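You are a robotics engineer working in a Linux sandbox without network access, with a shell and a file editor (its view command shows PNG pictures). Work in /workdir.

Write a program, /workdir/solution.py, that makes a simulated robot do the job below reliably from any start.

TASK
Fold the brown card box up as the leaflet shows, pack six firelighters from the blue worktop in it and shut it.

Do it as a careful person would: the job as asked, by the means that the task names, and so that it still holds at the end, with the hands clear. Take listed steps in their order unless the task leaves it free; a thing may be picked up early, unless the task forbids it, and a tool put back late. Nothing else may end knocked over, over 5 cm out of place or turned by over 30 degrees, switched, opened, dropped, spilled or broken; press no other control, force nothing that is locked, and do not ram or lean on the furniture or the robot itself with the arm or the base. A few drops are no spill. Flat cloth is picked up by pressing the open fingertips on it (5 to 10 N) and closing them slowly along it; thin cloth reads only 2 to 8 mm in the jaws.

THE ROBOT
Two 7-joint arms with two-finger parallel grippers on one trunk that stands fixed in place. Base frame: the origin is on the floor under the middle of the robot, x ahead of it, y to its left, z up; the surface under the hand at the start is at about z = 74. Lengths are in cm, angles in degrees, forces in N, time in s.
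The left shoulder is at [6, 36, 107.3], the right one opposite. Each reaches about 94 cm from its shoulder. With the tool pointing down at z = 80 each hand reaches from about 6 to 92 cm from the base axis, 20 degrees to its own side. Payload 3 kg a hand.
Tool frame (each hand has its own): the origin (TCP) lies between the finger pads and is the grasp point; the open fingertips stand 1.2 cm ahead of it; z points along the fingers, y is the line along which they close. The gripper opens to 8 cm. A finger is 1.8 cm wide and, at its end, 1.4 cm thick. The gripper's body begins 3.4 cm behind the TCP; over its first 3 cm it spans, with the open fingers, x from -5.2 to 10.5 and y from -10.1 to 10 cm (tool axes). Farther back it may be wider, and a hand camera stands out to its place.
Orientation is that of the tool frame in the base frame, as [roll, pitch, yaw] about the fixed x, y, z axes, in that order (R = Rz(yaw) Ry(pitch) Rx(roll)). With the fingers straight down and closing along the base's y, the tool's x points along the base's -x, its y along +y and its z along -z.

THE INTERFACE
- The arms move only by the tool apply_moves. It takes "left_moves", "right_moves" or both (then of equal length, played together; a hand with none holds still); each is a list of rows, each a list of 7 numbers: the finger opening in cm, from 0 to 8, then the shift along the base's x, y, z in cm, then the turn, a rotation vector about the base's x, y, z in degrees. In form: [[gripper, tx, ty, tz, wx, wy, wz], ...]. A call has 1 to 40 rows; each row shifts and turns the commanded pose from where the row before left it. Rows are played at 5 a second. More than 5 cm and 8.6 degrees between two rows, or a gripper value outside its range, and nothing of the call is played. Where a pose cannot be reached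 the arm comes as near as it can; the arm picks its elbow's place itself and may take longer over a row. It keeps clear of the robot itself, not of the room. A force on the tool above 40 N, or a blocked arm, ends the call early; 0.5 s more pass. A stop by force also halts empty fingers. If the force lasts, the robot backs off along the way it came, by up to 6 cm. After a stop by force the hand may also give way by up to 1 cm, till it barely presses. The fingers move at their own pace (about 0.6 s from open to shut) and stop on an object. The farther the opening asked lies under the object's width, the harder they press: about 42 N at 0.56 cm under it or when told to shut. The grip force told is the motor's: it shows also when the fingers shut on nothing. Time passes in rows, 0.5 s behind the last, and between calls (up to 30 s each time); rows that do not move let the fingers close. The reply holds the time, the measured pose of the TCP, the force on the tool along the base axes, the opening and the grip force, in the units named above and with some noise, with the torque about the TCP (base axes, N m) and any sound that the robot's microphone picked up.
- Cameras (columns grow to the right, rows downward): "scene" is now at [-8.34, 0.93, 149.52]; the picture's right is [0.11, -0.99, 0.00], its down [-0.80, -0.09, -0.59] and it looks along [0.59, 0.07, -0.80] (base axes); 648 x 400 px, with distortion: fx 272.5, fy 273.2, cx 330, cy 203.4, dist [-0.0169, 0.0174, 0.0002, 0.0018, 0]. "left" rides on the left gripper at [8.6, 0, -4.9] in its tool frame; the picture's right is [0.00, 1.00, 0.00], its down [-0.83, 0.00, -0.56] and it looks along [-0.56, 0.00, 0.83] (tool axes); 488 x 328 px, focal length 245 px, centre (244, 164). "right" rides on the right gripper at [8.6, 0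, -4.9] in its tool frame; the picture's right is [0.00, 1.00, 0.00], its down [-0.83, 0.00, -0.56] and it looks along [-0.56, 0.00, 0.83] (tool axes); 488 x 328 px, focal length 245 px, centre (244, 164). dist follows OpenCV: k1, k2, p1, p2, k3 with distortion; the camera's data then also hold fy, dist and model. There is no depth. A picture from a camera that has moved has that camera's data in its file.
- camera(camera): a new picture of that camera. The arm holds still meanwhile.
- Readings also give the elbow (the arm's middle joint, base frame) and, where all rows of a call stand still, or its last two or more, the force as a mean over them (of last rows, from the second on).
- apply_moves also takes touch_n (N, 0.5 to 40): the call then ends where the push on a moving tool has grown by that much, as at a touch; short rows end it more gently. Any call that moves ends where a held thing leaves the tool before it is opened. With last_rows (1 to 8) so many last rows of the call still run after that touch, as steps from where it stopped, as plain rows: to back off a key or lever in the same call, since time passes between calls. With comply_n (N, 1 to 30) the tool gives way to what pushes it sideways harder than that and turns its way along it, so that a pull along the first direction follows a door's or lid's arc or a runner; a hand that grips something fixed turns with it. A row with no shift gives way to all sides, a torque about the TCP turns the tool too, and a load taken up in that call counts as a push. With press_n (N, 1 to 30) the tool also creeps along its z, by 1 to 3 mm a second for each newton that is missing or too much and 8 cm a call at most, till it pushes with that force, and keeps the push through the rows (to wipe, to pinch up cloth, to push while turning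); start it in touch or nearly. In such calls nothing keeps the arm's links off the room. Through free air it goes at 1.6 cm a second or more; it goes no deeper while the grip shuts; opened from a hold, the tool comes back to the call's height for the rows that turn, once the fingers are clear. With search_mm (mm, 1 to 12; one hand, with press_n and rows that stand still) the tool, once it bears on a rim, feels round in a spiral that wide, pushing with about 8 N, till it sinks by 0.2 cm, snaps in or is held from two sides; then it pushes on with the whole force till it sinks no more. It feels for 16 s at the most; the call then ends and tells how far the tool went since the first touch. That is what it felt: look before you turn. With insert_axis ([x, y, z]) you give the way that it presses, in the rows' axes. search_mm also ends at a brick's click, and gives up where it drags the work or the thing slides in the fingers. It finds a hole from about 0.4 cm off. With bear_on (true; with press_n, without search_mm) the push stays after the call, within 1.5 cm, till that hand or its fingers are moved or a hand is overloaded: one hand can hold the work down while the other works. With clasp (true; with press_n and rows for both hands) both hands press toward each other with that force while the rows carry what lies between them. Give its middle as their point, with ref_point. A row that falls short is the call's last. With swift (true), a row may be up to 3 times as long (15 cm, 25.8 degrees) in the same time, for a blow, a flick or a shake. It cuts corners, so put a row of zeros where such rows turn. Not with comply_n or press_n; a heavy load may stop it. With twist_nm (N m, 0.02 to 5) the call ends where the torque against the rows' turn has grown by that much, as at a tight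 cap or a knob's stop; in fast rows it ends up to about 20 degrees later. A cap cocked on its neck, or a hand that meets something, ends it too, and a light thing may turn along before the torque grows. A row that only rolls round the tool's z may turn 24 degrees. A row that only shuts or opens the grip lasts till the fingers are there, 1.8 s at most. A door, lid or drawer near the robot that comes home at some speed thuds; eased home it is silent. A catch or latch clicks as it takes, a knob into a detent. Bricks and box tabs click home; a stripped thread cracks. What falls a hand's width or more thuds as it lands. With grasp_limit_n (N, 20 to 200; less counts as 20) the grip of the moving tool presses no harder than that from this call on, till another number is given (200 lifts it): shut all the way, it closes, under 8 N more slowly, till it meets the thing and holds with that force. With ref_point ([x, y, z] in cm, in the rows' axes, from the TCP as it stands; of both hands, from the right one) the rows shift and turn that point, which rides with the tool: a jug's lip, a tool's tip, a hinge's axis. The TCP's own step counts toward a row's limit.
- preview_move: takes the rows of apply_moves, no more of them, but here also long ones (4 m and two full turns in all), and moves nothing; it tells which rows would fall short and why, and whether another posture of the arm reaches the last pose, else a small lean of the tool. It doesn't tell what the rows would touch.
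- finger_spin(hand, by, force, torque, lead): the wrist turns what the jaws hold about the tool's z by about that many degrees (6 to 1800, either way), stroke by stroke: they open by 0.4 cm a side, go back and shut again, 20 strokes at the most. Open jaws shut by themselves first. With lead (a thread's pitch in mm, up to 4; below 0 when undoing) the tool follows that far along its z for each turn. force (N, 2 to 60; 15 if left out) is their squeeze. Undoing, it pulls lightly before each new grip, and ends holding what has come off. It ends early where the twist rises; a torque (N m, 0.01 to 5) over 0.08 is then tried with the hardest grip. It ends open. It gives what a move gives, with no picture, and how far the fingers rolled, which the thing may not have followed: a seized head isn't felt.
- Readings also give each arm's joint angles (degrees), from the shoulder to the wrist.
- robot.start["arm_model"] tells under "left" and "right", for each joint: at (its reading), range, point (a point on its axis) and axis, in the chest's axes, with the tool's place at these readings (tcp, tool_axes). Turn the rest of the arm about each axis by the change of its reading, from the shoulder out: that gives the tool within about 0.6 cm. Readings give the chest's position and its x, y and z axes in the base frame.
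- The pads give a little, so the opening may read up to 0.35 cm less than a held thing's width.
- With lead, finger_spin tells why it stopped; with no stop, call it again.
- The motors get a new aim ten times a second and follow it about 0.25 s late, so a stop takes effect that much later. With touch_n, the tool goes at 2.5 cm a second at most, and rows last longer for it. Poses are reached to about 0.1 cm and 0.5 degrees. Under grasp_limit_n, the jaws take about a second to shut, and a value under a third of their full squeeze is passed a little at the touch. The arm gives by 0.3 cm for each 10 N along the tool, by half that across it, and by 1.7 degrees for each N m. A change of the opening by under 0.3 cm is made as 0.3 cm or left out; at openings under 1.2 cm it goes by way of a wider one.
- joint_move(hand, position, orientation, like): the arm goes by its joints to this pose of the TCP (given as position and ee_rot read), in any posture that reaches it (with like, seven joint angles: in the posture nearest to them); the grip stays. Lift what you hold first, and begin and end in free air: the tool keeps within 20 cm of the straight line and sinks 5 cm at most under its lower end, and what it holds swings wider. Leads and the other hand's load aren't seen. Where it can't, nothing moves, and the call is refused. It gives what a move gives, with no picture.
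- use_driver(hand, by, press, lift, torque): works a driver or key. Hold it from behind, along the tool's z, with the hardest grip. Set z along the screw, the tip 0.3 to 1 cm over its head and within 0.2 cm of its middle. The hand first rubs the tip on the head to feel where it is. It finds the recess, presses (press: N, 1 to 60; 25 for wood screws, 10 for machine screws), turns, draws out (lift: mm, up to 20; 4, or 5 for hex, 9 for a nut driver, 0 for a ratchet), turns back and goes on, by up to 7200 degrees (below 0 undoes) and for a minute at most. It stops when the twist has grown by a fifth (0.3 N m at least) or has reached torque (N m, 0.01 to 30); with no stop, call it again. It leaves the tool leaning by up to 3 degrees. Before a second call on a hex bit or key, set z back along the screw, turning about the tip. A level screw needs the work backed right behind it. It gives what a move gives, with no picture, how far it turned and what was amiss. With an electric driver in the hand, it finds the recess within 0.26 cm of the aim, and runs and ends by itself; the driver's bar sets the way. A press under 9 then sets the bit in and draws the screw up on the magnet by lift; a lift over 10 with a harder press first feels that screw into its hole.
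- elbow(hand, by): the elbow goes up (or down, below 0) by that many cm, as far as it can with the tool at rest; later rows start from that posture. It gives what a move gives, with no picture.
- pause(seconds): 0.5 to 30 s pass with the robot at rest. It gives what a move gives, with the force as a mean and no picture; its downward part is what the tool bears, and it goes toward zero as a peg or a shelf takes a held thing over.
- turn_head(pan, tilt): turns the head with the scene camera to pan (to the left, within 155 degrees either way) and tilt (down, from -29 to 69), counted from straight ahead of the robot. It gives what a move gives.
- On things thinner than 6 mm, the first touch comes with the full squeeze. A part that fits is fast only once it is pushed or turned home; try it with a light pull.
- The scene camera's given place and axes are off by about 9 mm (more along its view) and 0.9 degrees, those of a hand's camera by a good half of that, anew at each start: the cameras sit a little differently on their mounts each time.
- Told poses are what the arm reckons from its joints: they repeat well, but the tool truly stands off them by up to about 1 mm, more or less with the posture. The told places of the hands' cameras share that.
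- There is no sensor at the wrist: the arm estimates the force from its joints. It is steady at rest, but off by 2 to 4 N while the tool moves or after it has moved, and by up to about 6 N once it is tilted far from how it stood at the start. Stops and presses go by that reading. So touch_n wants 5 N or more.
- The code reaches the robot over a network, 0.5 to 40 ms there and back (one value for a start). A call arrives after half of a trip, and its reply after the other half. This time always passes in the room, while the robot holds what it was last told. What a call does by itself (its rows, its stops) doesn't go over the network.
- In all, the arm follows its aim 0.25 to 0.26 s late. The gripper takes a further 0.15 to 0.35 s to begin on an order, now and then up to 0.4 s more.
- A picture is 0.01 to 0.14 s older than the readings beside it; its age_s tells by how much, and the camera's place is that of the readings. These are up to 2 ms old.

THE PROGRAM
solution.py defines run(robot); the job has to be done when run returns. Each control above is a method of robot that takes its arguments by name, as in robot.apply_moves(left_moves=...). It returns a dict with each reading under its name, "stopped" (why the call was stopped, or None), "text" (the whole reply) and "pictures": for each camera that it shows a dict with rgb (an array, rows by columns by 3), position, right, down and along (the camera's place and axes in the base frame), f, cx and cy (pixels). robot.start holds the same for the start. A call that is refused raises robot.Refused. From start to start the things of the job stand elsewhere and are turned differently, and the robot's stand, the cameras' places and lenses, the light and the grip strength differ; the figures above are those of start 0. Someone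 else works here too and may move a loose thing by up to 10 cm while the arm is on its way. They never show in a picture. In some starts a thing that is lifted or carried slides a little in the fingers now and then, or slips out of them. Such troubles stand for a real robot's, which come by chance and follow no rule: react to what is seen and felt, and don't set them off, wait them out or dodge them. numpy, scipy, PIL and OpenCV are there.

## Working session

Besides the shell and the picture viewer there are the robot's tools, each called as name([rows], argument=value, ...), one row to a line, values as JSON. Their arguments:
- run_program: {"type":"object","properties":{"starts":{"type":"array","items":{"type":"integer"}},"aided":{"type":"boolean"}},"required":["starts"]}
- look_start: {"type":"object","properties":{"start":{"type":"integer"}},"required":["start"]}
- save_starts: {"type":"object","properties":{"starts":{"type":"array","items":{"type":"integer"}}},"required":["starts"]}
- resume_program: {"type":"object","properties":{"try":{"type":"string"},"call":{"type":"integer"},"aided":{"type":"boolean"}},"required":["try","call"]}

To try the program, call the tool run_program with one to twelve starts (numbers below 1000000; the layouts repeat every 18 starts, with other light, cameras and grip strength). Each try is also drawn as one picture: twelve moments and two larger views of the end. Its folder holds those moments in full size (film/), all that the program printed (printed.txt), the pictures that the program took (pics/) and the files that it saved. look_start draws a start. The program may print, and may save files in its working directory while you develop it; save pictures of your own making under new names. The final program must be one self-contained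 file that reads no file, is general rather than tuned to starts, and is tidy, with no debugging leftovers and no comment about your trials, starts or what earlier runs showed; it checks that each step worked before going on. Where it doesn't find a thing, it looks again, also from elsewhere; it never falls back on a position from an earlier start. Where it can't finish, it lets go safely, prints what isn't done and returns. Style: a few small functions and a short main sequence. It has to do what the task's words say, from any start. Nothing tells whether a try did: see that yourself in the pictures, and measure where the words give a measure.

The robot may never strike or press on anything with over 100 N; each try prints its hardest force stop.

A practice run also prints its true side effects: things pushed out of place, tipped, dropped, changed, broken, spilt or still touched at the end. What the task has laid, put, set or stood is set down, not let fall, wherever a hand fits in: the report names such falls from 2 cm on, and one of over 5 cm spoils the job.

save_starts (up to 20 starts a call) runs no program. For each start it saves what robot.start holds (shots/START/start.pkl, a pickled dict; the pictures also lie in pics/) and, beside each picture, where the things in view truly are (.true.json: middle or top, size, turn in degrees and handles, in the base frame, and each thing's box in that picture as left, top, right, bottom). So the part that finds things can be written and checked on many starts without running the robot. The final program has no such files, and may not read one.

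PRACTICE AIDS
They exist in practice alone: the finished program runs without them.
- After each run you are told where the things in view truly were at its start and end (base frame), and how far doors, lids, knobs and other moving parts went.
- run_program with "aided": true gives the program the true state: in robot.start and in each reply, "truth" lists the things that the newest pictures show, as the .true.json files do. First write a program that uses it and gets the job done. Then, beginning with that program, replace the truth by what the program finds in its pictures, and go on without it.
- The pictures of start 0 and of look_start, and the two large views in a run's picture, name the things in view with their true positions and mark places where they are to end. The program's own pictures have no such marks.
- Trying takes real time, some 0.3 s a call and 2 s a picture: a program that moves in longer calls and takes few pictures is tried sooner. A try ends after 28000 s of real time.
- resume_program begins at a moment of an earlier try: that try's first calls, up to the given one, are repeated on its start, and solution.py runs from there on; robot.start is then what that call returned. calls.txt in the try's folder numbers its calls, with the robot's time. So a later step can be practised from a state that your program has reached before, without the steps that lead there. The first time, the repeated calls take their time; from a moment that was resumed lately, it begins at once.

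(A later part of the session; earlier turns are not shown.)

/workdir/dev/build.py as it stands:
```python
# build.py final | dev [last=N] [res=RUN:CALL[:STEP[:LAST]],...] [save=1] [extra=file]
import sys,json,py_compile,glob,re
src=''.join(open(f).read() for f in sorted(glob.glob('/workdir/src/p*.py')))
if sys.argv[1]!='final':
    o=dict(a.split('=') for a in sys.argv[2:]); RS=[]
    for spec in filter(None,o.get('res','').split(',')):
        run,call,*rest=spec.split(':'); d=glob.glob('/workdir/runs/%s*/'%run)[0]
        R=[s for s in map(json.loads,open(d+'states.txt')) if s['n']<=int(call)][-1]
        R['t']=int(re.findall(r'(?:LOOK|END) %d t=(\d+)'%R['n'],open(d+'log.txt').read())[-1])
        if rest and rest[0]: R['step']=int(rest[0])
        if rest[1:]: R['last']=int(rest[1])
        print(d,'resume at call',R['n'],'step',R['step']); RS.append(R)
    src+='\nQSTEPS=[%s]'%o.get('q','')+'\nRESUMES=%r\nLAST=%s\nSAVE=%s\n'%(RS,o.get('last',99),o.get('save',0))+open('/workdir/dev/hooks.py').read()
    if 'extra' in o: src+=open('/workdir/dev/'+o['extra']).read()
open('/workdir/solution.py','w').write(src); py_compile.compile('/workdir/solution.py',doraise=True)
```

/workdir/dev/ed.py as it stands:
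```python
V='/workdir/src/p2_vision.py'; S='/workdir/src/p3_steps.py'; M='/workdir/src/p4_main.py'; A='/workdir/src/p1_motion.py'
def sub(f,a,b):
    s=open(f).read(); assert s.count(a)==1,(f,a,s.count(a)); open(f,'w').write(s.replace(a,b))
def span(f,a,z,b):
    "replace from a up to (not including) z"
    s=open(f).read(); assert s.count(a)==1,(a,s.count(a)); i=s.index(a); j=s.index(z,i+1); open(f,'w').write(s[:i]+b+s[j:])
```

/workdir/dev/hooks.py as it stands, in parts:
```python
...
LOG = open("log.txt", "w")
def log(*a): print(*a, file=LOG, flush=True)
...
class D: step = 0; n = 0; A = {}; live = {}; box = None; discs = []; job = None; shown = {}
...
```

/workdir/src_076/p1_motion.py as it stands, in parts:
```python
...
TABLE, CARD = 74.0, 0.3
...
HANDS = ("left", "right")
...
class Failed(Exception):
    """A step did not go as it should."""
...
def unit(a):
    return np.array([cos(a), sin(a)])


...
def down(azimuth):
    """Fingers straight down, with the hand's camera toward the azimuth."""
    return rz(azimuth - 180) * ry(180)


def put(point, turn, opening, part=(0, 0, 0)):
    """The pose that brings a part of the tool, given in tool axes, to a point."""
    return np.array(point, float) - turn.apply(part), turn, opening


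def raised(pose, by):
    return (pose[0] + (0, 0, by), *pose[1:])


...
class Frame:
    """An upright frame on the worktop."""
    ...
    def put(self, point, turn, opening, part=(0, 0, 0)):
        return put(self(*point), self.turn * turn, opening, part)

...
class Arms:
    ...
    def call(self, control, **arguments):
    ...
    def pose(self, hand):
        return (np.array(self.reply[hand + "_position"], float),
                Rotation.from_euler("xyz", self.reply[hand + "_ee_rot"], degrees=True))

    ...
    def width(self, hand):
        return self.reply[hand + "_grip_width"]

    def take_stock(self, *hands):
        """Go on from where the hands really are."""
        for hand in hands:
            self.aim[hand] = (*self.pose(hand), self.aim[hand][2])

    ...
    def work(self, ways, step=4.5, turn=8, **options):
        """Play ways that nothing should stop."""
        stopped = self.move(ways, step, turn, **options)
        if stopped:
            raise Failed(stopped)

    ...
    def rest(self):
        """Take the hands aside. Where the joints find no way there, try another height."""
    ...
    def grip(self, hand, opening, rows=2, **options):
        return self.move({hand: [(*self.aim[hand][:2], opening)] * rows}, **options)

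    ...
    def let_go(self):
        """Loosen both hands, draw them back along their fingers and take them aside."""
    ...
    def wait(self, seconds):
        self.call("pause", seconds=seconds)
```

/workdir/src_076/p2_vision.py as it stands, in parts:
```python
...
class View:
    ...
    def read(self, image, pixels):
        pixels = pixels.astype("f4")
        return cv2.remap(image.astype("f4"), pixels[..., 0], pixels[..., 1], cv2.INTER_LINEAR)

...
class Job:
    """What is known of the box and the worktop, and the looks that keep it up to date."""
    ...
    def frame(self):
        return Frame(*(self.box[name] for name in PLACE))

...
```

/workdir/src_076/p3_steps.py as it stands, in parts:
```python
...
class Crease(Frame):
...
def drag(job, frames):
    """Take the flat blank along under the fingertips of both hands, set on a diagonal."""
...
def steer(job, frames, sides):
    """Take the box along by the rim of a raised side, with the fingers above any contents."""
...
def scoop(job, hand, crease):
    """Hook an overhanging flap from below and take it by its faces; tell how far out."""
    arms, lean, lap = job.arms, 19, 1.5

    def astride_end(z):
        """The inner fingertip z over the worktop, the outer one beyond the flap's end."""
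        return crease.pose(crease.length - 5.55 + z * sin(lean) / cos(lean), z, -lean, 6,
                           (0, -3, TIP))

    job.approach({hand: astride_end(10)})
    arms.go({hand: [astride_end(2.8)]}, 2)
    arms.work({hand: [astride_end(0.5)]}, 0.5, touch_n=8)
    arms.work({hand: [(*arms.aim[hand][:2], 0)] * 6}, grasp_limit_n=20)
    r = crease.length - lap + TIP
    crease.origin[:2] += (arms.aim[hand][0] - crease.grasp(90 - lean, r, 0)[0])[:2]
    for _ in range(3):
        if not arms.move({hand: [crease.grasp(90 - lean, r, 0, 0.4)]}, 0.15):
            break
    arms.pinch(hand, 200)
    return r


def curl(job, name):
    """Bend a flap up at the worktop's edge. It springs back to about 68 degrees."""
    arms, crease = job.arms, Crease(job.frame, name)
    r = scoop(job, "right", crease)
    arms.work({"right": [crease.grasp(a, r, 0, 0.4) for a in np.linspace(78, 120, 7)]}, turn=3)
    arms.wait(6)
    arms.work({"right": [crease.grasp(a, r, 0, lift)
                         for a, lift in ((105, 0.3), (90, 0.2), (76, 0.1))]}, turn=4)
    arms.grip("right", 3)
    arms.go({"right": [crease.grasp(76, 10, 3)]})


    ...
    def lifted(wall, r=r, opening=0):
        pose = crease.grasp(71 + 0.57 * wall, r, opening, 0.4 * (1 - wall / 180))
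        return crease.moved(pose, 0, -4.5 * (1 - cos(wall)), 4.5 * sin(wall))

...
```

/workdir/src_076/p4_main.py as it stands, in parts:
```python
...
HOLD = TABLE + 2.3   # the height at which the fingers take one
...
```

```bash
cd /workdir; cat > /tmp/e.py <<'E'
exec(open('/workdir/dev/ed.py').read())
sub(S,'crease.length - 5.55 + z','crease.length - 5.45 + z')
sub(S,'arms.work({hand: [astride_end(0.5)]}, 0.5, touch_n=8)','arms.work({hand: [astride_end(0.35)]}, 0.5, touch_n=9)')
sub(S,'''    r = scoop(job, "right", crease)
    job.flat_card = arms.width("right")
''','''    r = scoop(job, "right", crease)
''')
sub(S,'''    arms.wait(6)
    arms.work({"right": [lifted(wall) for wall in (45, 38, 32)]}, 0.5, 3)
''','''    arms.wait(6)
    job.flat_card = arms.width("right")
    arms.work({"right": [lifted(wall) for wall in (45, 38, 32)]}, 0.5, 3)
''')
E
python3 /tmp/e.py; for d in runs/07[16]_start*; do echo -n "$(basename $d) "; awk '/^DO lifting/{f=1} /^DO breaking/{f=0} f' $d/log.txt | grep -v POSTURE | grep " r g" | tail -11 | sed 's/.* r g\([0-9.]*\) F\[ *\([-0-9]*\) *\([-0-9]*\) *\([-0-9]*\)\].*/\1:\4/' | tr '\n' ' '; grep -A30 "^DO lifting" $d/log.txt | grep LOOK | tail -1 | grep -o "front:[0-9/]*"; echo; done | grep . | cut -c1-150; grep -B6 -A2 "TEXT 159" runs/076_start44/log.txt | grep -v POSTURE | sed 's/  */ /g' | cut -c1-110
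```

```text
071_start1234 5.29:-1 5.29:3 3.26:13 0.43:1 0.23:1 0.23:-2 0.23:-2 0.23:-1 3.04:0 3.04:0 front:22/22
071_start36 5.41:-1 5.41:2 3.93:8 2.05:4 0.31:0 0.23:1 0.21:-1 0.21:-1 0.21:2 3.04:0 3.02:-1 
071_start38 3.04:1 5.40:1 5.40:4 0.49:20 0.30:0 0.30:0 0.30:0 0.30:-1 0.30:1 3.00:0 3.00:0 front:27/26
071_start39 5.35:2 5.35:3 3.09:15 0.27:1 0.22:2 0.22:0 0.22:0 0.22:0 3.04:1 3.02:1 front:26/26
071_start40 5.28:0 5.28:4 3.02:16 0.32:2 0.23:2 0.23:-1 0.23:-1 0.23:2 3.02:1 3.02:-1 front:25/26
071_start42 5.40:-2 5.40:-1 3.02:13 0.29:0 0.24:1 0.24:-4 0.24:-4 0.24:-2 3.05:-1 3.05:-2 front:20/20
071_start43 5.29:0 5.33:5 3.15:15 0.30:2 0.22:2 0.22:1 0.22:0 0.22:2 3.03:1 3.03:0 front:25/26
071_start46 5.30:2 5.30:6 3.00:16 0.27:4 0.23:4 0.23:0 0.23:1 0.23:3 3.04:1 3.00:2 front:24/26
071_start47 5.36:0 5.36:4 3.16:11 0.84:-1 0.24:2 0.24:-1 0.24:-1 0.24:0 3.04:-2 3.04:-1 front:23/23
071_start50001 5.38:-1 5.38:1 3.20:11 0.74:1 0.27:1 0.23:-2 0.23:-3 0.27:-2 2.96:-1 2.96:-3 front:29/24
071_start55 5.28:0 5.28:4 3.29:14 0.56:3 0.24:3 0.24:-4 0.24:-4 0.24:-2 3.04:-1 3.04:-1 front:30/23
071_start77 5.30:-2 5.29:-2 3.22:10 0.52:-3 0.24:-2 0.24:-3 0.24:-4 0.24:-4 3.05:-3 3.04:-2 front:23/23
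076_start111 5.89:1 5.89:0 2.77:12 0.79:2 0.26:5 0.24:-2 0.24:-1 0.24:0 3.04:1 3.04:2 front:20/20
076_start114 5.99:-3 5.99:-1 3.02:7 0.76:-2 0.25:3 0.22:-5 0.22:-4 0.22:-3 3.02:-2 3.02:-2 front:18/16
076_start37 6.00:1 6.00:1 2.94:12 0.70:2 0.26:5 0.24:1 0.24:1 0.24:1 3.06:1 3.04:1 front:28/22
076_start41 5.97:0 5.97:2 2.71:12 0.40:2 0.40:2 0.26:1 0.26:0 0.26:0 2.97:-1 2.97:-1 front:19/19
076_start44 5.98:-1 5.98:-1 2.78:11 0.78:2 0.23:3 0.23:0 0.23:0 0.23:2 3.04:0 3.04:1 front:30/24
076_start45 6.17:1 6.17:1 2.88:13 0.66:1 0.24:2 0.24:-1 0.24:0 0.24:0 3.04:1 3.04:0 front:32/23
076_start48 6.00:0 6.00:3 2.88:10 0.56:2 0.50:2 0.26:-2 0.26:-2 0.26:0 3.07:0 3.06:0 front:20/18
076_start49 6.00:1 6.00:3 2.70:14 0.86:1 0.32:8 0.22:-1 0.22:-2 0.24:0 3.04:0 3.04:1 front:15/15
 . 155 pinch:238 r g0.23 F[-1 2 -2] [35.4 0. 74.3 90. ] Ls:69
 . 156 curl:760 r g0.23 F[-2 2 1] [35.2 0.1 74.2 90. ] Ls:118
 . 157 curl:761 l g8.00 F[0 0 1] r g0.23 F[-2 2 1] [35.1 0.1 74.2 90. ] 
 . 158 curl:762 r g0.23 F[-3 0 1] [35.3 0.1 74.2 90. ] Ls:75
 TEXT 159 ['curl:764', 'act:1309'] stopped in row 1 (right hand): the force on the tool passed its limit at 40
 . 159 curl:764 r g2.44 F[-2 0 -2] [35.3 0.1 74.2 90. ] Ls:69
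```

```bash
cd /workdir; cat > dev/disturb.py <<'E'

# simulated troubles: the robot itself moves things without the job's knowledge
class T: busy = False; rng = None; slips = 0
def rng(job):
    if T.rng is None: T.rng = np.random.default_rng(int(abs(job.box["x"] * 1000)))
    return T.rng
_approach = Job.approach
def approach(self, goals):
    r = rng(self)
    free = all(self.arms.pose(h)[0][2] > 95 and abs(self.arms.pose(h)[0][1]) > 38 for h in HANDS)
    if not T.busy and free and r.random() < 0.13:
        T.busy, box, scene = True, dict(self.box), self.scene
        mid = self.frame(6, 0, 0)
        d = r.uniform(3, 10) * unit(r.uniform(0, 360)); turn = r.uniform(-20, 20)
        new = mid[:2] + d; new[0] = np.clip(new[0], min(mid[0], self.edge + 12), max(mid[0], 64))
        frames = [Frame(*(mid[:2] + t * (new - mid[:2])) - 6 * unit(box["yaw"] + t * turn), box["yaw"] + t * turn) for t in np.linspace(0, 1, 8)]
        sides = [n for n in ("left side", "right side") if box[n] > 50]
        log("DISTURB", D.n, "step", D.step, (new - mid[:2]).round(1), round(turn))
        try: steer(self, frames, sides) if sides else drag(self, frames)
        except Failed as e: log("DISTURB failed", e); self.arms.let_go()
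        self.arms.rest()
        T.busy, self.box, self.scene = False, box, scene
    _approach(self, goals)
Job.approach = approach
_deliver = deliver
def deliver(job, hand, stops, azimuth, lift, floor=0):
    r, arms = rng(job), job.arms
    if r.random() < 0.17:
        way = [raised(p, lift) for p in [(*arms.pose(hand), 0), *(put([*stop[:2], HOLD], down(azimuth), 0) for stop in stops)]]
        rows = arms.rows(hand, way, 2.5, 8); k = int(r.integers(1, len(rows) + 1))
        arms.call("apply_moves", **{hand + "_moves": rows[:k]}); arms.take_stock(hand)
        arms.grip(hand, 5.2, 4); arms.grip(hand, 0, 4) if arms.pose(hand)[0][2] > TABLE + 4.5 and False else None
        log("SLIP", D.n, "step", D.step, arms.pose(hand)[0].round(1), "%d/%d" % (k, len(rows)))
        raise Failed("the held thing left the tool (simulated)")
    _deliver(job, hand, stops, azimuth, lift, floor)
E
python3 dev/build.py dev extra=disturb.py
```

```text
(no output)
```

run_program(starts=[20,21,22,25,26,28], aided=true)

```text
start 20: the program ran to its end; ended at 1990 s after 1077 calls; force stops 0; side effects: none; picture: runs/077_start20/film.png
truly, at the start (base frame, cm): brown card box middle [60.9, 5.2, 74.1], turned -72.0 degrees; firelighter middle [51.8, 25.0, 75.3], turned -93.0 degrees; brown card box inside top [61.1, 5.3, 74.3], turned -72.0 degrees; firelighter middle [68.0, 23.0, 75.3], turned 10.0 degrees; firelighter middle [51.7, -29.8, 75.3], turned 122.0 degrees; firelighter middle [76.9, -24.0, 75.3], turned 140.0 degrees; firelighter middle [54.6, -19.5, 75.3], turned 68.0 degrees; firelighter middle [62.2, 30.8, 75.3], turned -58.0 degrees; brown card box right front ear middle [55.6, -8.2, 74.1], turned to 0.0 degrees (shut 90.0, open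 0.0); brown card box right side middle [64.4, -5.3, 74.1], turned to 0.0 degrees (shut 90.0, open 0.0); brown card box inner wall middle [48.0, 0.9, 74.1], turned to 0.0 degrees (shut 90.0, open 0.0); brown card box wall top middle [50.1, 1.6, 74.1], turned to -0.0 degrees (shut 90.0, open 0.0); brown card box front wall middle [52.3, 2.4, 74.1], turned to -0.0 degrees (shut 90.0, open 0.0); brown card box right back ear middle [73.0, -2.4, 74.1], turned to 0.0 degrees (shut 90.0, open 0.0); brown card box left back ear middle [66.0, 18.6, 74.1], turned to 0.0 degrees (shut 90.0, open 0.0); brown card box left side middle [57.4, 15.8, 74.1], turned to 0.0 degrees (shut 90.0, open 0.0)
truly, at the end (base frame, cm): brown card box wall top middle [53.9, 13.1, 78.1], turned to 86.5 degrees (shut 90.0, open 0.0); brown card box front wall middle [53.9, 13.4, 76.1], turned to 89.2 degrees (shut 90.0, open 0.0); brown card box lid flap middle [53.9, 12.3, 76.9], turned to 86.9 degrees (shut 90.0, open 0.0); brown card box inner wall middle [53.9, 12.7, 76.2], turned to 92.5 degrees (shut 90.0, open 0.0); brown card box lid middle [54.0, 5.5, 78.2], turned to 91.9 degrees (shut 90.0, open 0.0); brown card box right lid wing middle [45.3, 5.7, 76.8], turned to 91.7 degrees (shut 90.0, open 0.0); brown card box right side middle [44.8, 6.1, 76.1], turned to 89.2 degrees (shut 90.0, open 0.0); brown card box left side middle [63.1, 6.3, 76.1], turned to 89.7 degrees (shut 90.0, open 0.0)
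truly, parts that move: brown card box right front ear turns from 90 (shut) to 0 (open) degrees: 0 at the start, -29.4 to 140.2 on the way, 89.5 at the end; brown card box right side turns from 90 (shut) to 0 (open) degrees: 0 at the start, 0 to 148.6 on the way, 89.2 at the end; brown card box inner wall turns from 90 (shut) to 0 (open) degrees: 0 at the start, 0 to 108.5 on the way, 92.5 at the end; brown card box wall top turns from 90 (shut) to 0 (open) degrees: -0 at the start, -0.1 to 97 on the way, 86.5 at the end; brown card box front wall turns from 90 (shut) to 0 (open) degrees: -0 at the start, -0.7 to 90.7 on the way, 89.2 at the end; brown card box right back ear turns from 90 (shut) to 0 (open) degrees: 0 at the start, -30.1 to 141 on the way, 89.2 at the end; brown card box left back ear turns from 90 (shut) to 0 (open) degrees: 0 at the start, -38.7 to 139.4 on the way, 89.2 at the end; brown card box left side turns from 90 (shut) to 0 (open) degrees: 0 at the start, 0 to 150.9 on the way, 89.7 at the end
clearing the worktop: the held thing left the tool (simulated)
moving the box: the box has been moved
moving the box: the box has been moved
moving the box: the box has been moved
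folding the right front ear: the box has been moved
folding the left back ear: the box has been moved
moving the box: the box has been moved
raising the right wing: the box has been moved
moving the box: the box has been moved
moving the box: the box has been moved
moving the box: the box has been moved
packing: the held thing left the tool (simulated)
The box is folded, packed and shut.

start 21: the program ran to its end; ended at 1973 s after 1048 calls; force stops 5, the hardest at 47 N; side effects: none; picture: runs/077_start21/film.png
truly, at the start (base frame, cm): brown card box middle [49.4, -4.7, 74.1], turned 70.0 degrees; firelighter middle [49.4, 20.2, 75.3], turned -69.0 degrees; brown card box inside top [49.2, -4.6, 74.3], turned 70.0 degrees; firelighter middle [66.7, 19.2, 75.3], turned 3.0 degrees; firelighter middle [67.5, -15.4, 75.3], turned 150.0 degrees; firelighter middle [40.8, -25.5, 75.3], turned 81.0 degrees; firelighter middle [38.8, -34.0, 75.3], turned 102.0 degrees; firelighter middle [60.4, 31.1, 75.3], turned -47.0 degrees; brown card box left front ear middle [54.3, -18.3, 74.1], turned to 0.0 degrees (shut 90.0, open 0.0); brown card box left side middle [45.6, -15.2, 74.1], turned to 0.0 degrees (shut 90.0, open 0.0); brown card box right back ear middle [44.6, 8.8, 74.1], turned to 0.0 degrees (shut 90.0, open 0.0); brown card box right side middle [53.1, 5.8, 74.1], turned to 0.0 degrees (shut 90.0, open 0.0); brown card box front wall middle [58.0, -7.8, 74.1], turned to -0.0 degrees (shut 90.0, open 0.0); brown card box wall top middle [60.1, -8.6, 74.1], turned to -0.0 degrees (shut 90.0, open 0.0); brown card box inner wall middle [62.2, -9.3, 74.1], turned to 0.0 degrees (shut 90.0, open 0.0); brown card box right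 lid wing middle [35.9, 10.9, 74.1], turned to 0.0 degrees (shut 90.0, open 0.0)
truly, at the end (base frame, cm): brown card box middle [45.1, 5.5, 74.1], turned 180.0 degrees; firelighter middle [40.1, 2.2, 75.6], turned 60.0 degrees; brown card box inside top [45.1, 5.3, 74.3], turned 180.0 degrees; firelighter middle [50.2, 2.1, 75.6], turned -87.0 degrees; firelighter middle [44.9, 1.9, 75.6], turned -158.0 degrees; firelighter middle [40.1, 7.0, 75.6], turned -11.0 degrees; firelighter middle [50.1, 7.1, 75.6], turned -135.0 degrees; firelighter middle [45.3, 7.0, 75.6], turned -63.0 degrees; brown card box lid flap middle [45.1, -13.0, 87.4], turned to 55.3 degrees (shut 90.0, open 0.0); brown card box wall top middle [45.1, 12.3, 78.1], turned to 86.0 degrees (shut 90.0, open 0.0); brown card box left lid wing middle [53.8, -8.4, 81.8], turned to 89.9 degrees (shut 90.0, open 0.0); brown card box lid middle [45.1, -9.4, 80.7], turned to 34.1 degrees (shut 90.0, open 0.0); brown card box front wall middle [45.1, 12.7, 76.1], turned to 89.2 degrees (shut 90.0, open 0.0); brown card box inner wall middle [45.1, 11.9, 76.2], turned to 92.9 degrees (shut 90.0, open 0.0); brown card box right lid wing middle [36.5, -8.4, 81.8], turned to 94.7 degrees (shut 90.0, open 0.0); brown card box left side middle [54.3, 5.5, 76.1], turned to 90.4 degrees (shut 90.0, open 0.0)
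truly, parts that move: brown card box left front ear turns from 90 (shut) to 0 (open) degrees: 0 at the start, -28.4 to 140.4 on the way, 89.5 at the end; brown card box left side turns from 90 (shut) to 0 (open) degrees: 0 at the start, 0 to 148.4 on the way, 90.4 at the end; brown card box right back ear turns from 90 (shut) to 0 (open) degrees: 0 at the start, -30.8 to 138.4 on the way, 81 at the end; brown card box right side turns from 90 (shut) to 0 (open) degrees: 0 at the start, 0 to 148.8 on the way, 88.7 at the end; brown card box front wall turns from 90 (shut) to 0 (open) degrees: -0 at the start, -0.7 to 91.5 on the way, 89.2 at the end; brown card box wall top turns from 90 (shut) to 0 (open) degrees: -0 at the start, -0.1 to 98.9 on the way, 86 at the end; brown card box inner wall turns from 90 (shut) to 0 (open) degrees: 0 at the start, 0 to 108.4 on the way, 92.9 at the end; brown card box right lid wing turns from 90 (shut) to 0 (open) degrees: 0 at the start, 0 to 159.4 on the way, 94.7 at the end
clearing the worktop: the held thing left the tool (simulated)
clearing the worktop: the held thing left the tool (simulated)
clearing the worktop: the held thing left the tool (simulated)
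moving the box: the box has been moved
raising the right side: stopped in row 1 (right hand): the force on the tool passed its limit at 40 N (the readings are from after the stop); the commanded pose is now the measured one
packing: the held thing left the tool (simulated)
moving the box: the box has been moved
shutting the lid: the box has been moved
shutting the lid: stopped in row 3 (right hand): the force on the tool passed its limit at 47 N (the readings are from after the stop); the commanded pose is now the measured one
shutting the lid: stopped in row 3 (right hand): the force on the tool passed its limit at 46 N (the readings are from after the stop); the commanded pose is now the measured one
shutting the lid: stopped in row 3 (right hand): the force on the tool passed its limit at 45 N (the readings are from after the stop); the commanded pose is now the measured one
moving the box: the box has been moved
shutting the lid: stopped in row 3 (right hand): the force on the tool passed its limit at 47 N (the readings are from after the stop); the commanded pose is now the measured one
Stopped: shutting the lid did not succeed. Not done: shut the lid

start 22: the program ran to its end; ended at 2056 s after 1063 calls; force stops 4, the hardest at 40 N; side effects: none; picture: runs/077_start22/film.png
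truly, at the start (base frame, cm): brown card box middle [50.7, 4.7, 74.1], turned -70.0 degrees; firelighter middle [46.5, 28.1, 75.3], turned -120.0 degrees; brown card box inside top [50.9, 4.7, 74.3], turned -70.0 degrees; firelighter middle [65.4, 29.4, 75.3], turned -4.0 degrees; firelighter middle [41.3, -16.6, 75.3], turned 78.0 degrees; firelighter middle [55.2, -16.5, 75.3], turned 135.0 degrees; firelighter middle [45.9, 43.0, 75.3], turned -59.0 degrees; firelighter middle [48.1, -24.5, 75.3], turned 71.0 degrees; brown card box left back ear middle [55.4, 18.2, 74.1], turned to 0.0 degrees (shut 90.0, open 0.0); brown card box left lid wing middle [64.1, 20.4, 74.1], turned to 0.0 degrees (shut 90.0, open 0.0); brown card box left side middle [46.9, 15.1, 74.1], turned to 0.0 degrees (shut 90.0, open 0.0); brown card box right side middle [54.6, -5.7, 74.1], turned to 0.0 degrees (shut 90.0, open 0.0); brown card box right front ear middle [45.9, -8.9, 74.1], turned to 0.0 degrees (shut 90.0, open 0.0); brown card box left front ear middle [38.2, 11.9, 74.1], turned to 0.0 degrees (shut 90.0, open 0.0); brown card box back wall middle [59.3, 7.8, 74.1], turned to -0.0 degrees (shut 90.0, open 0.0); brown card box lid middle [67.4, 10.8, 74.1], turned to 0.0 degrees (shut 90.0, open 0.0)
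truly, at the end (base frame, cm): brown card box inside top [45.0, 6.0, 74.3], turned -180.0 degrees; brown card box wall top middle [45.0, 13.0, 78.1], turned to 85.9 degrees (shut 90.0, open 0.0); brown card box front wall middle [45.0, 13.3, 76.1], turned to 89.2 degrees (shut 90.0, open 0.0); brown card box lid flap middle [45.0, 12.1, 76.7], turned to 86.6 degrees (shut 90.0, open 0.0); brown card box inner wall middle [45.0, 12.6, 76.2], turned to 93.0 degrees (shut 90.0, open 0.0); brown card box left side middle [54.2, 6.2, 76.1], turned to 89.7 degrees (shut 90.0, open 0.0); brown card box lid middle [45.0, 5.4, 78.2], turned to 92.4 degrees (shut 90.0, open 0.0); brown card box right lid wing middle [36.5, 5.6, 76.7], turned to 95.4 degrees (shut 90.0, open 0.0)
truly, parts that move: brown card box left back ear turns from 90 (shut) to 0 (open) degrees: 0 at the start, -44.1 to 139.1 on the way, 89.2 at the end; brown card box left lid wing turns from 90 (shut) to 0 (open) degrees: 0 at the start, 0 to 156.2 on the way, 90.2 at the end; brown card box left side turns from 90 (shut) to 0 (open) degrees: 0 at the start, 0 to 152.4 on the way, 89.7 at the end; brown card box right side turns from 90 (shut) to 0 (open) degrees: 0 at the start, 0 to 147.3 on the way, 89 at the end; brown card box right front ear turns from 90 (shut) to 0 (open) degrees: 0 at the start, -26.5 to 137.4 on the way, 89.5 at the end; brown card box left front ear turns from 90 (shut) to 0 (open) degrees: 0 at the start, -43.6 to 139.8 on the way, 89.5 at the end; brown card box back wall turns from 90 (shut) to 0 (open) degrees: -0 at the start, -0.4 to 90.6 on the way, 86.7 at the end; brown card box lid turns from 90 (shut) to 0 (open) degrees: 0 at the start, -0.6 to 92.4 on the way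, 92.4 at the end
moving the box: stopped in row 40 (right hand): the force on the tool passed its limit at 40 N (the readings are from after the stop); the commanded pose is now the measured one
moving the box: stopped in row 39 (right hand): the force on the tool passed its limit at 40 N (the readings are from after the stop); the commanded pose is now the measured one
raising the left side: stopped in row 1 (right hand): the force on the tool passed its limit at 40 N (the readings are from after the stop); the commanded pose is now the measured one
moving the box: the box has been moved
squaring the right side: the box has been moved
raising the flap: the box has been moved
raising the flap: the box has been moved
creasing the lid: the box has been moved
creasing the lid: the box has been moved
creasing the lid: the box has been moved
The box is folded, packed and shut.

start 25: the program ran to its end; ended at 1863 s after 907 calls; force stops 1, the hardest at 40 N; side effects: none; picture: runs/077_start25/film.png
truly, at the start (base frame, cm): brown card box middle [50.7, -0.8, 74.1], turned -89.0 degrees; firelighter middle [53.0, 22.3, 75.3], turned 29.0 degrees; brown card box inside top [50.9, -0.8, 74.3], turned -89.0 degrees; firelighter middle [38.4, -24.3, 75.3], turned 92.0 degrees; firelighter middle [43.3, 19.4, 75.3], turned -62.0 degrees; firelighter middle [65.6, -23.8, 75.3], turned -169.0 degrees; firelighter middle [38.0, -33.2, 75.3], turned 148.0 degrees; firelighter middle [37.5, 27.9, 75.3], turned -32.0 degrees; brown card box left side middle [50.6, 10.3, 74.1], turned to 0.0 degrees (shut 90.0, open 0.0); brown card box left front ear middle [41.3, 10.1, 74.1], turned to 0.0 degrees (shut 90.0, open 0.0); brown card box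 left back ear middle [59.6, 10.4, 74.1], turned to 0.0 degrees (shut 90.0, open 0.0); brown card box right back ear middle [59.9, -11.8, 74.1], turned to 0.0 degrees (shut 90.0, open 0.0); brown card box right side middle [50.9, -12.0, 74.1], turned to 0.0 degrees (shut 90.0, open 0.0); brown card box right lid wing middle [68.9, -10.7, 74.1], turned to 0.0 degrees (shut 90.0, open 0.0); brown card box front wall middle [41.6, -1.0, 74.1], turned to -0.0 degrees (shut 90.0, open 0.0); brown card box wall top middle [39.3, -1.0, 74.1], turned to -0.0 degrees (shut 90.0, open 0.0)
truly, at the end (base frame, cm): brown card box middle [45.4, 5.8, 74.2], turned -180.0 degrees; firelighter middle [40.6, 44.0, 75.3], turned -61.0 degrees; brown card box inside top [45.4, 5.6, 74.3], turned -180.0 degrees; firelighter middle [48.5, 44.1, 75.3], turned 29.0 degrees; firelighter middle [40.4, -44.1, 75.3], turned -169.0 degrees; firelighter middle [48.5, -44.0, 75.3], turned 100.0 degrees; firelighter middle [56.5, 44.0, 75.3], turned -31.0 degrees; firelighter middle [56.4, -44.0, 75.3], turned 148.0 degrees; brown card box lid flap middle [45.4, -15.8, 83.3], turned to 69.2 degrees (shut 90.0, open 0.0); brown card box wall top middle [45.3, 12.6, 78.1], turned to 86.2 degrees (shut 90.0, open 0.0); brown card box left lid wing middle [54.1, -10.1, 79.3], turned to 90.0 degrees (shut 90.0, open 0.0); brown card box front wall middle [45.3, 13.0, 76.1], turned to 89.2 degrees (shut 90.0, open 0.0); brown card box lid middle [45.4, -10.7, 78.0], turned to 35.4 degrees (shut 90.0, open 0.0); brown card box inner wall middle [45.3, 12.2, 76.2], turned to 92.7 degrees (shut 90.0, open 0.0); brown card box right lid wing middle [36.8, -10.1, 79.3], turned to 95.6 degrees (shut 90.0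, open 0.0); brown card box left side middle [54.6, 5.8, 76.1], turned to 88.6 degrees (shut 90.0, open 0.0)
truly, parts that move: brown card box left side turns from 90 (shut) to 0 (open) degrees: 0 at the start, 0 to 149.5 on the way, 88.6 at the end; brown card box left front ear turns from 90 (shut) to 0 (open) degrees: 0 at the start, -32.8 to 141.3 on the way, 89.5 at the end; brown card box left back ear turns from 90 (shut) to 0 (open) degrees: 0 at the start, -33.4 to 119.2 on the way, 64.7 at the end; brown card box right back ear turns from 90 (shut) to 0 (open) degrees: 0 at the start, -26.2 to 138.9 on the way, 81.1 at the end; brown card box right side turns from 90 (shut) to 0 (open) degrees: 0 at the start, 0 to 147 on the way, 88.7 at the end; brown card box right lid wing turns from 90 (shut) to 0 (open) degrees: 0 at the start, 0 to 160.8 on the way, 95.6 at the end; brown card box front wall turns from 90 (shut) to 0 (open) degrees: -0 at the start, -0.1 to 90.3 on the way, 89.2 at the end; brown card box wall top turns from 90 (shut) to 0 (open) degrees: -0 at the start, -0.1 to 97.4 on the way, 86.2 at the end
clearing the worktop: the held thing left the tool (simulated)
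clearing the worktop: the held thing left the tool (simulated)
moving the box: the box has been moved
moving the box: the box has been moved
raising the left wing: the fingers missed their hold
moving the box: the box has been moved
moving the box: the box has been moved
raising the back wall: the box has been moved
Stopped: raising the back wall did not succeed. Not done: raise the back wall; pack the firelighters; shut the lid

start 26: the program ran to its end; ended at 1944 s after 1080 calls; force stops 1, the hardest at 40 N; side effects: none; picture: runs/077_start26/film.png
truly, at the start (base frame, cm): brown card box middle [47.5, -12.0, 74.1], turned -86.0 degrees; firelighter middle [51.2, -34.1, 75.3], turned 177.0 degrees; brown card box inside top [47.7, -12.0, 74.3], turned -86.0 degrees; firelighter middle [43.8, -31.4, 75.3], turned 69.0 degrees; firelighter middle [38.1, 9.4, 75.3], turned -52.0 degrees; firelighter middle [55.9, 7.3, 75.3], turned -18.0 degrees; firelighter middle [38.0, -41.0, 75.3], turned 79.0 degrees; firelighter middle [37.2, 20.0, 75.3], turned -52.0 degrees; brown card box left side middle [46.7, -0.9, 74.1], turned to 0.0 degrees (shut 90.0, open 0.0); brown card box left back ear middle [55.7, -0.2, 74.1], turned to 0.0 degrees (shut 90.0, open 0.0); brown card box left front ear middle [37.5, -1.6, 74.1], turned to 0.0 degrees (shut 90.0, open 0.0); brown card box left lid wing middle [64.7, -0.5, 74.1], turned to 0.0 degrees (shut 90.0, open 0.0); brown card box back wall middle [56.6, -11.3, 74.1], turned to -0.0 degrees (shut 90.0, open 0.0); brown card box front wall middle [38.4, -12.6, 74.1], turned to -0.0 degrees (shut 90.0, open 0.0); brown card box wall top middle [36.1, -12.8, 74.1], turned to -0.0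 degrees (shut 90.0, open 0.0); brown card box inner wall middle [33.9, -13.0, 74.1], turned to 0.0 degrees (shut 90.0, open 0.0)
truly, at the end (base frame, cm): brown card box middle [33.7, 8.4, 77.6], turned 178.0 degrees; firelighter middle [39.7, 3.4, 76.6], turned -87.0 degrees; brown card box inside top [33.7, 8.1, 77.6], turned 178.0 degrees; firelighter middle [43.3, 11.2, 76.3], turned -44.0 degrees; firelighter middle [52.1, 44.1, 75.3], turned -52.0 degrees; firelighter middle [52.0, -44.0, 75.3], turned 69.0 degrees; firelighter middle [60.2, -44.0, 75.3], turned 180.0 degrees; firelighter middle [36.0, -44.0, 75.3], turned 78.0 degrees; brown card box front wall middle [34.0, 13.7, 82.8], turned to 89.2 degrees (shut 90.0, open 0.0); brown card box wall top middle [33.9, 12.5, 84.3], turned to 90.3 degrees (shut 90.0, open 0.0); brown card box inner wall middle [33.9, 13.1, 82.5], turned to 88.7 degrees (shut 90.0, open 0.0); brown card box lid flap middle [32.8, -15.4, 77.6], turned to 67.7 degrees (shut 90.0, open 0.0); brown card box left side middle [42.9, 7.0, 79.3], turned to 89.7 degrees (shut 90.0, open 0.0); brown card box left lid wing middle [41.8, -8.8, 76.8], turned to 90.1 degrees (shut 90.0, open 0.0); brown card box lid middle [33.1, -8.4, 75.4], turned to -0.9 degrees (shut 90.0, open 0.0)
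truly, parts that move: brown card box left side turns from 90 (shut) to 0 (open) degrees: 0 at the start, 0 to 148.3 on the way, 89.7 at the end; brown card box left back ear turns from 90 (shut) to 0 (open) degrees: 0 at the start, -28.6 to 139 on the way, 84.4 at the end; brown card box left front ear turns from 90 (shut) to 0 (open) degrees: 0 at the start, -27.9 to 140.2 on the way, 89.5 at the end; brown card box left lid wing turns from 90 (shut) to 0 (open) degrees: 0 at the start, 0 to 157.9 on the way, 90.1 at the end; brown card box back wall turns from 90 (shut) to 0 (open) degrees: -0 at the start, -0.5 to 42.4 on the way, 36.3 at the end; brown card box front wall turns from 90 (shut) to 0 (open) degrees: -0 at the start, -0.3 to 90.9 on the way, 89.2 at the end; brown card box wall top turns from 90 (shut) to 0 (open) degrees: -0 at the start, -0.1 to 97.2 on the way, 90.3 at the end; brown card box inner wall turns from 90 (shut) to 0 (open) degrees: 0 at the start, 0 to 107.5 on the way, 88.7 at the end
raising the left side: stopped in row 1 (right hand): the force on the tool passed its limit at 40 N (the readings are from after the stop); the commanded pose is now the measured one
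squaring the right side: the box has been moved
moving the box: the box has been moved
breaking the wall's top: the box has been moved
moving the box: the box has been moved
squaring the left wing: the box has been moved
packing: the held thing left the tool (simulated)
packing: the fingers missed their hold
packing: the box could not be made out
packing: the box could not be made out
packing: the box could not be made out
packing: the box could not be made out
packing: the box could not be made out
packing: the box could not be made out
packing: the box could not be made out
packing: the box could not be made out
packing: the box could not be made out
packing: the box could not be made out
Stopped: packing did not succeed. Not done: pack the firelighters; shut the lid

start 28: the program ran to its end; ended at 1707 s after 877 calls; force stops 0; side effects: none; picture: runs/077_start28/film.png
truly, at the start (base frame, cm): brown card box middle [51.5, 1.6, 74.1], turned -101.0 degrees; firelighter middle [66.8, 17.7, 75.3], turned 21.0 degrees; brown card box inside top [51.7, 1.6, 74.3], turned -101.0 degrees; firelighter middle [56.6, -24.5, 75.3], turned 129.0 degrees; firelighter middle [47.6, -28.9, 75.3], turned 96.0 degrees; firelighter middle [38.1, 23.3, 75.3], turned -6.0 degrees; firelighter middle [45.9, 21.9, 75.3], turned -106.0 degrees; firelighter middle [36.9, -24.3, 75.3], turned 97.0 degrees; brown card box left side middle [53.7, 12.5, 74.1], turned to 0.0 degrees (shut 90.0, open 0.0); brown card box left front ear middle [44.6, 14.3, 74.1], turned to 0.0 degrees (shut 90.0, open 0.0); brown card box left back ear middle [62.5, 10.8, 74.1], turned to 0.0 degrees (shut 90.0, open 0.0); brown card box front wall middle [42.6, 3.4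, 74.1], turned to -0.0 degrees (shut 90.0, open 0.0); brown card box wall top middle [40.3, 3.8, 74.1], turned to -0.0 degrees (shut 90.0, open 0.0); brown card box back wall middle [60.5, -0.1, 74.1], turned to -0.0 degrees (shut 90.0, open 0.0); brown card box right back ear middle [58.3, -11.0, 74.1], turned to 0.0 degrees (shut 90.0, open 0.0); brown card box inner wall middle [38.1, 4.3, 74.1], turned to 0.0 degrees (shut 90.0, open 0.0)
truly, at the end (base frame, cm): brown card box inside top [45.0, 5.9, 74.3], turned -180.0 degrees; brown card box wall top middle [45.0, 12.9, 78.1], turned to 85.4 degrees (shut 90.0, open 0.0); brown card box front wall middle [45.0, 13.3, 76.1], turned to 89.2 degrees (shut 90.0, open 0.0); brown card box inner wall middle [45.0, 12.6, 76.2], turned to 93.5 degrees (shut 90.0, open 0.0); brown card box lid flap middle [45.0, 12.1, 76.6], turned to 86.3 degrees (shut 90.0, open 0.0); brown card box left side middle [54.2, 6.1, 76.1], turned to 89.5 degrees (shut 90.0, open 0.0); brown card box lid middle [45.0, 5.4, 78.1], turned to 92.8 degrees (shut 90.0, open 0.0); brown card box right lid wing middle [36.4, 5.6, 76.7], turned to 93.2 degrees (shut 90.0, open 0.0)
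truly, parts that move: brown card box left side turns from 90 (shut) to 0 (open) degrees: 0 at the start, 0 to 148.8 on the way, 89.5 at the end; brown card box left front ear turns from 90 (shut) to 0 (open) degrees: 0 at the start, -30 to 139.9 on the way, 89.5 at the end; brown card box left back ear turns from 90 (shut) to 0 (open) degrees: 0 at the start, -30.7 to 140.6 on the way, 89.2 at the end; brown card box front wall turns from 90 (shut) to 0 (open) degrees: -0 at the start, -1.2 to 90.6 on the way, 89.2 at the end; brown card box wall top turns from 90 (shut) to 0 (open) degrees: -0 at the start, -0.1 to 97.3 on the way, 85.4 at the end; brown card box back wall turns from 90 (shut) to 0 (open) degrees: -0 at the start, -0.3 to 90.6 on the way, 86.7 at the end; brown card box right back ear turns from 90 (shut) to 0 (open) degrees: 0 at the start, -33.6 to 140.8 on the way, 89.2 at the end; brown card box inner wall turns from 90 (shut) to 0 (open) degrees: 0 at the start, 0 to 108.8 on the way, 93.5 at the end
clearing the worktop: the held thing left the tool (simulated)
moving the box: the box has been moved
moving the box: the box has been moved
The box is folded, packed and shut.
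```

```bash
cd /workdir; python3 dev/build.py final; cat > dev/part.sh <<'E'
# part.sh LOG FROM TO : calls FROM..TO in short form
awk -v a=$2 -v b=$3 '{n=0; for(i=1;i<=NF&&i<8;i++) if($i ~ /^[0-9]+$/){n=$i;break}} n>=a&&n<=b' /workdir/runs/$1/log.txt | grep -v "POSTURE\|JOINT" | sed 's/  */ /g; s/the force on the tool passed its limit at//; s/(the readings.*//' | cut -c1-${4:-130}
E
grep "^DO\|DISTURB\|SLIP" runs/077_start21/log.txt | tail -12 | tr '\n' ';'; echo; grep "^DO\|DISTURB\|SLIP" runs/077_start25/log.txt | tr '\n' ';' | sed 's/DO moving the box/mv/g; s/DO //g'
```

```text
DO moving the box 878;DO creasing the lid 892;DO shutting the lid 910;DISTURB 910 step 8 [-3.  -1.4] -17;DO moving the box 937;DO shutting the lid 950;DO shutting the lid 966;DO shutting the lid 982;DO moving the box 998;DISTURB 998 step 8 [-1.2  3.8] -12;DO moving the box 1016;DO shutting the lid 1030;
SLIP 36 step 1 [43.  19.7 77.9] 1/12;SLIP 92 step 1 [39.2 29.5 79.3] 3/12;mv 125;mv 142;mv 156;raising the left side 169;mv 188;mv 202;raising the right side 215;mv 234;DISTURB 234 step 2 [8.9 2.8] -15;mv 252;squaring the left side 265;squaring the right side 288;folding the left front ear 309;folding the right front ear 329;folding the left back ear 349;mv 369;folding the right back ear 382;mv 402;DISTURB 402 step 4 [9.8 1.3] 19;mv 419;lifting the front wall 433;breaking the wall's top 458;standing the front wall up 475;locking the front wall 493;mv 532;mv 546;raising the left wing 559;DISTURB 559 step 5 [8.9 0.9] -4;mv 581;DISTURB 581 step 5 [-6.1 -3.5] -11;mv 598;raising the left wing 611;mv 630;raising the flap 643;mv 662;DISTURB 662 step 5 [-5.7  5.6] 13;mv 679;raising the right wing 693;mv 712;squaring the left wing 725;squaring the right wing 748;raising the back wall 771;raising the back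 wall 796;DISTURB 796 step 6 [4.3 8.8] 16;mv 813;raising the back wall 826;raising the back wall 852;raising the back wall 878;
```

```bash
cd /workdir; bash dev/part.sh 077_start25 348 369 150 | grep -v "hold_down\|press"; echo; grep "LOOK 771" runs/077_start25/log.txt; bash dev/part.sh 077_start25 775 796 200| grep -v "hold_down"
```

```text
LOOK 349 t=678 [ 45.5 6.2 -91.2] err [ 0.24 0.11 -0.16] Ls:91/89 Lfe:82/83 Lbe:-15/-15 Rs:89/87 Rfe:82/83 Rbe:-11/-11
DO folding the left back ear 349
 . 356 swing_ear:820 r g4.00 F[-2 1 1] [ 45.3 6.1 74.2 269. ] 
 TEXT 357 ['pinch:238', 'swing_ear:821'] stopped in row 1 (left hand):  40 N 
 . 357 pinch:238 r g0.29 F[-1 3 2] [ 45.5 6.1 74.2 269. ] Lbe:0
 . 358 swing_ear:822 r g0.29 F[-3 1 2] [ 49. 9.2 74.2 246. ] Lbe:119 Ls:90 Rs:90
 . 359 swing_ear:823 l g0.00 F[-1 2 3] r g0.29 F[-2 1 2] [ 49. 9.2 74.2 246. ] 
 . 360 swing_ear:824 r g0.29 F[0 0 1] [ 49. 9.2 74.2 246. ] Lbe:62
 . 361 swing_ear:825 r g2.48 F[0 0 1] [ 49. 9.2 74.2 246. ] 
 . 362 swing_ear:826 r g2.48 F[-1 1 2] [ 49.1 9.1 74.2 246. ] Rs:87
LOOK 369 t=722 [ 49.2 9.2 -114. ] err [ 0.05 0.14 -0.02] Ls:92/89 Lfe:82/83 Lbe:82/62 Rs:88/87 Rfe:82/83 Rbe:-11/-11
DO moving the box 369

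LOOK 771 t=1542 [ 45.3   5.8 -90. ] err [ 0.04 -0.01  0.01] front:88/89 top:89/86 inner:90/93 flap:70/68 Ls:92/90 Lfe:90/90 Lbe:82/62 Lw:93/93 Rs:90/89 Rfe:90/90 Rbe:81/81 Rw:99/96
 . 775 press:244 l g0.00 F[-3 -1 8] [ 45.3 5.8 74.1 -90. ] 
 . 776 press:247 l g0.00 F[-5 0 16] [ 45.3 5.8 74.1 -90. ] 
 . 778 push_back:1010 r g4.00 F[-1 0 1] [ 45.3 5.8 74.1 -90. ] 
 . 779 pinch:238 r g0.29 F[-1 -1 1] [ 45.3 5.8 74.1 -90. ] Lw:90
 . 780 push_back:1012 r g0.29 F[ 2 -3 0] [ 45.3 5.8 74.7 -90. ] lid:29
 . 781 push_back:1013 l g0.00 F[-4 2 16] r g0.29 F[ 2 -2 0] [ 45.3 5.8 74.7 -90. ] 
 . 782 push_back:1014 r g0.29 F[-1 4 1] [ 45.4 5.6 74.2 270. ] lid:20
 . 783 push_back:1015 r g2.99 F[0 0 3] [ 45.4 5.6 74.1 270. ] lid:9
 . 784 push_back:1016 r g2.99 F[-1 0 1] [ 45.4 5.6 74.1 270. ] 
 . 786 push_back:1019 r g0.00 F[-4 0 0] [ 45.4 5.6 74.1 270. ] 
 . 787 push_back:1020 r g0.00 F[-3 0 2] [ 45.4 6.1 74.1 269. ] lid:88
 . 788 push_back:1021 l g0.00 F[-2 4 14] r g0.00 F[-3 0 1] [ 45.4 6.1 74.1 269. ] 
 . 789 push_back:1022 r g0.00 F[-8 -4 4] [ 45.4 6.1 74.1 269. ] flap:108 lid:35
 . 790 push_back:1023 r g0.00 F[-4 1 -1] [ 45.4 6.1 74.1 269. ] flap:68
LOOK 796 t=1607 [ 45.4 6.1 -90.6] err [ 0.05 -0.02 0.43] front:88/89 top:89/86 inner:90/93 lid:35/35 flap:70/68 Ls:92/88 Lfe:90/90 Lbe:82/62 Lw:93/90 Rs:90/89 Rfe:90/90 Rbe:81/81 Rw:99/96
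DO raising the back wall 796
DISTURB 796 step 6 [4.3 8.8] 16
```

```bash
cd /workdir; bash dev/part.sh 077_start21 892 910 200 | grep -v "brace"; bash dev/part.sh 077_start21 950 966 200
```

```text
LOOK 892 t=1678 [ 45. 6.1 -90.3] err [ 0.12 0.02 -0.33] front:88/89 top:89/86 inner:90/93 back:38/41 lid:4/0 flap:75/68 Ls:92/90 Lfe:90/90 Lbe:82/85 Lw:95/90 Rs:90/89 Rfe:90/90 Rbe:82/84 Rw:96/95
DO creasing the lid 892
 . 899 crease_lid:1152 r g0.00 F[-2 0 1] [ 44.9 6.1 74.1 270. ] 
 . 900 crease_lid:1153 r g0.00 F[-2 -2 1] [ 44.9 6.1 74.1 270. ] lid:6
 . 901 crease_lid:1154 r g0.00 F[-3 1 2] [ 45. 6.2 74.1 -90. ] lid:66
 . 902 crease_lid:1155 l g0.00 F[1 0 0] r g0.00 F[-3 0 1] [ 45. 6.2 74.1 -90. ] 
 . 903 crease_lid:1156 r g0.00 F[-1 0 1] [ 45. 6.2 74.1 -90. ] lid:36
 . 904 crease_lid:1157 l g0.00 F[ 1 -2 -1] r g0.00 F[-3 0 1] [ 45. 6.2 74.1 -90. ] 
LOOK 910 t=1728 [ 45.1 6.1 -89.7] err [ 0.1 -0.08 0.26] front:88/89 top:89/86 inner:90/93 back:49/41 lid:39/36 flap:75/68 Ls:92/90 Lfe:90/90 Lbe:82/85 Lw:95/90 Rs:90/89 Rfe:90/90 Rbe:82/84 Rw:96/95
DO shutting the lid 910
DISTURB 910 step 8 [-3. -1.4] -17
LOOK 950 t=1797 [ 45.2 5.9 -90. ] err [ 0.14 -0.01 0.03] front:87/89 top:98/86 inner:91/93 back:11/13 lid:42/40 flap:36/69 Ls:94/90 Lfe:86/90 Lbe:83/82 Lw:91/90 Rs:88/89 Rfe:90/90 Rbe:83/81 Rw:94/95
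DO shutting the lid 950
 . 953 brace:1140 l g0.00 F[ 2 -1 1] [ 45.1 5.9 74.1 -90. ] 
 . 954 brace:1141 l g0.00 F[ 2 1 -1] [ 45.1 5.9 74.1 -90. ] 
 . 957 close_lid:1174 r g5.97 F[ -2 -13 13] [ 45.1 6.6 75.7 -90. ] flap:99
 . 958 close_lid:1174 r g5.97 F[ 1 -22 19] [ 45.1 6.9 75.8 -90. ] lid:42
 TEXT 959 ['close_lid:1175', 'act:1309'] stopped in row 3 (right hand):  47 N 
 . 959 close_lid:1175 r g5.97 F[-3 -4 3] [ 45.1 7.2 75.8 -90. ] 
PRINT 959 shutting the lid: stopped in row 3 (right hand):  47 N 
 . 960 let_go:260 l g0.00 F[ 2 -2 -2] r g7.96 F[-3 -1 0] [ 45.2 6.7 74.1 -90. ] flap:60 lid:34 back:15
LOOK 966 t=1827 [ 45.4 5.7 -89.8] err [ 0.2 -0. 0.16] front:87/89 top:99/86 inner:91/93 back:17/15 lid:36/34 flap:36/54 Ls:94/90 Lfe:86/90 Lbe:83/82 Lw:91/90 Rs:89/89 Rfe:90/90 Rbe:83/81 Rw:94/95
DO shutting the lid 966
```

```bash
cd /workdir; n=$(grep SLIP runs/077_start26/log.txt | tail -1 | cut -d' ' -f2); bash dev/part.sh 077_start26 $((n-1)) $((n+42)) 120 | grep -v "BADVIEW" | sed 's/front:8.*//' | head -44; grep -h "TEXT.*stopped" runs/07*_start*/log.txt | grep -v "in row" | head -3; grep -h -A12 "SLIP.*step 7" runs/077_start2[01]/log.txt | grep "SLIP\|DISCS" | cut -c1-150
```

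```text
 . 832 deliver:1361 l g4.49 F[0 0 0] [45.1 -0.1 74.1 0. ] 
 . 833 deliver:1362 l g5.19 F[0 0 0] [45.1 -0.1 74.1 0. ] 
SLIP 833 step 7 [42.8 9.6 81. ] 16/18
PRINT 833 packing: the held thing left the tool (simulated)
 . 834 let_go:260 l g7.41 F[ 1 -1 -2] r g7.99 F[ 0 -1 1] [45.1 -0.1 74.1 0. ] 
 DISCS 837 from [[44.1, 43.9, 75.3]] to [[42.7, 10.8, 76.3]]
LOOK 842 t=1611 [45.2 -0.1 0.4] err [0.06 0.01 0.38] 
 . 845 fetch:1067 l g7.00 F[ 0 -2 0] [45.1 -0.1 74.1 0. ] 
 . 846 fetch:1068 l g7.00 F[ 1 -1 0] [44.8 0. 74.1 1. ] 
 . 847 pinch:238 l g2.87 F[ 1 -1 -1] [ 38.5 0.3 74.2 -45. ] back:39
PRINT 847 packing: the fingers missed their hold
 . 848 let_go:260 l g5.07 F[ 1 -1 -1] r g7.99 F[ 0 -2 2] [ 38.5 0.3 74.1 -45. ] 
 DISCS 850 from [[47.9, 5.0, 75.6], [42.7, 10.8, 76.3]] to [[45.3, 2.1, 75.6], [41.7, 12.1, 76.3]]
LOOK 855 t=1634 [ 38.5 0.3 -44.6] err [ 0.05 -0.05 0.39] 
 . 858 fetch:1067 l g6.97 F[-1 -2 0] [ 38.5 0.3 74.1 -45. ] 
 . 859 fetch:1068 l g6.97 F[ 1 -1 -1] [ 38.5 0.3 74.1 -45. ] 
 . 860 pinch:238 l g4.86 F[ 1 -1 0] [ 37.9 -0.3 74.1 -45. ] 
 . 862 deliver:1076 l g4.86 F[ 1 -1 -1] [ 33.6 9.1 78.9 -90. ] 
 TEXT 863 ['deliver:1077', 'deliver:1365'] stopped in row 6 (left hand): the force on the tool changed by as much as was
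 . 863 deliver:1077 l g4.86 F[ 0 -1 1] [ 33.6 9.4 78. -90. ] 
 . 864 deliver:1079 l g5.17 F[ 2 -2 0] [ 33.7 8.4 77.6 268. ] back:36
 . 865 deliver:1080 l g5.17 F[ 0 -2 -1] [ 33.7 8.4 77.6 268. ] 
 DISCS 868 from [[45.2, 1.9, 75.6], [41.7, 12.1, 76.3]] to [[39.7, 3.4, 76.6], [43.3, 11.2, 76.3]]
SLIP 976 step 7 [ 64.8 -42.3  81.2] 3/20
  DISCS 979 from [[66.2, -44.0, 75.3]] to [[64.9, -42.0, 75.3]]
SLIP 785 step 7 [ 42.4 -23.9  81. ] 11/19
  DISCS 788 from [[40.4, -44.0, 75.3]] to [[42.7, -23.6, 75.3]]
```

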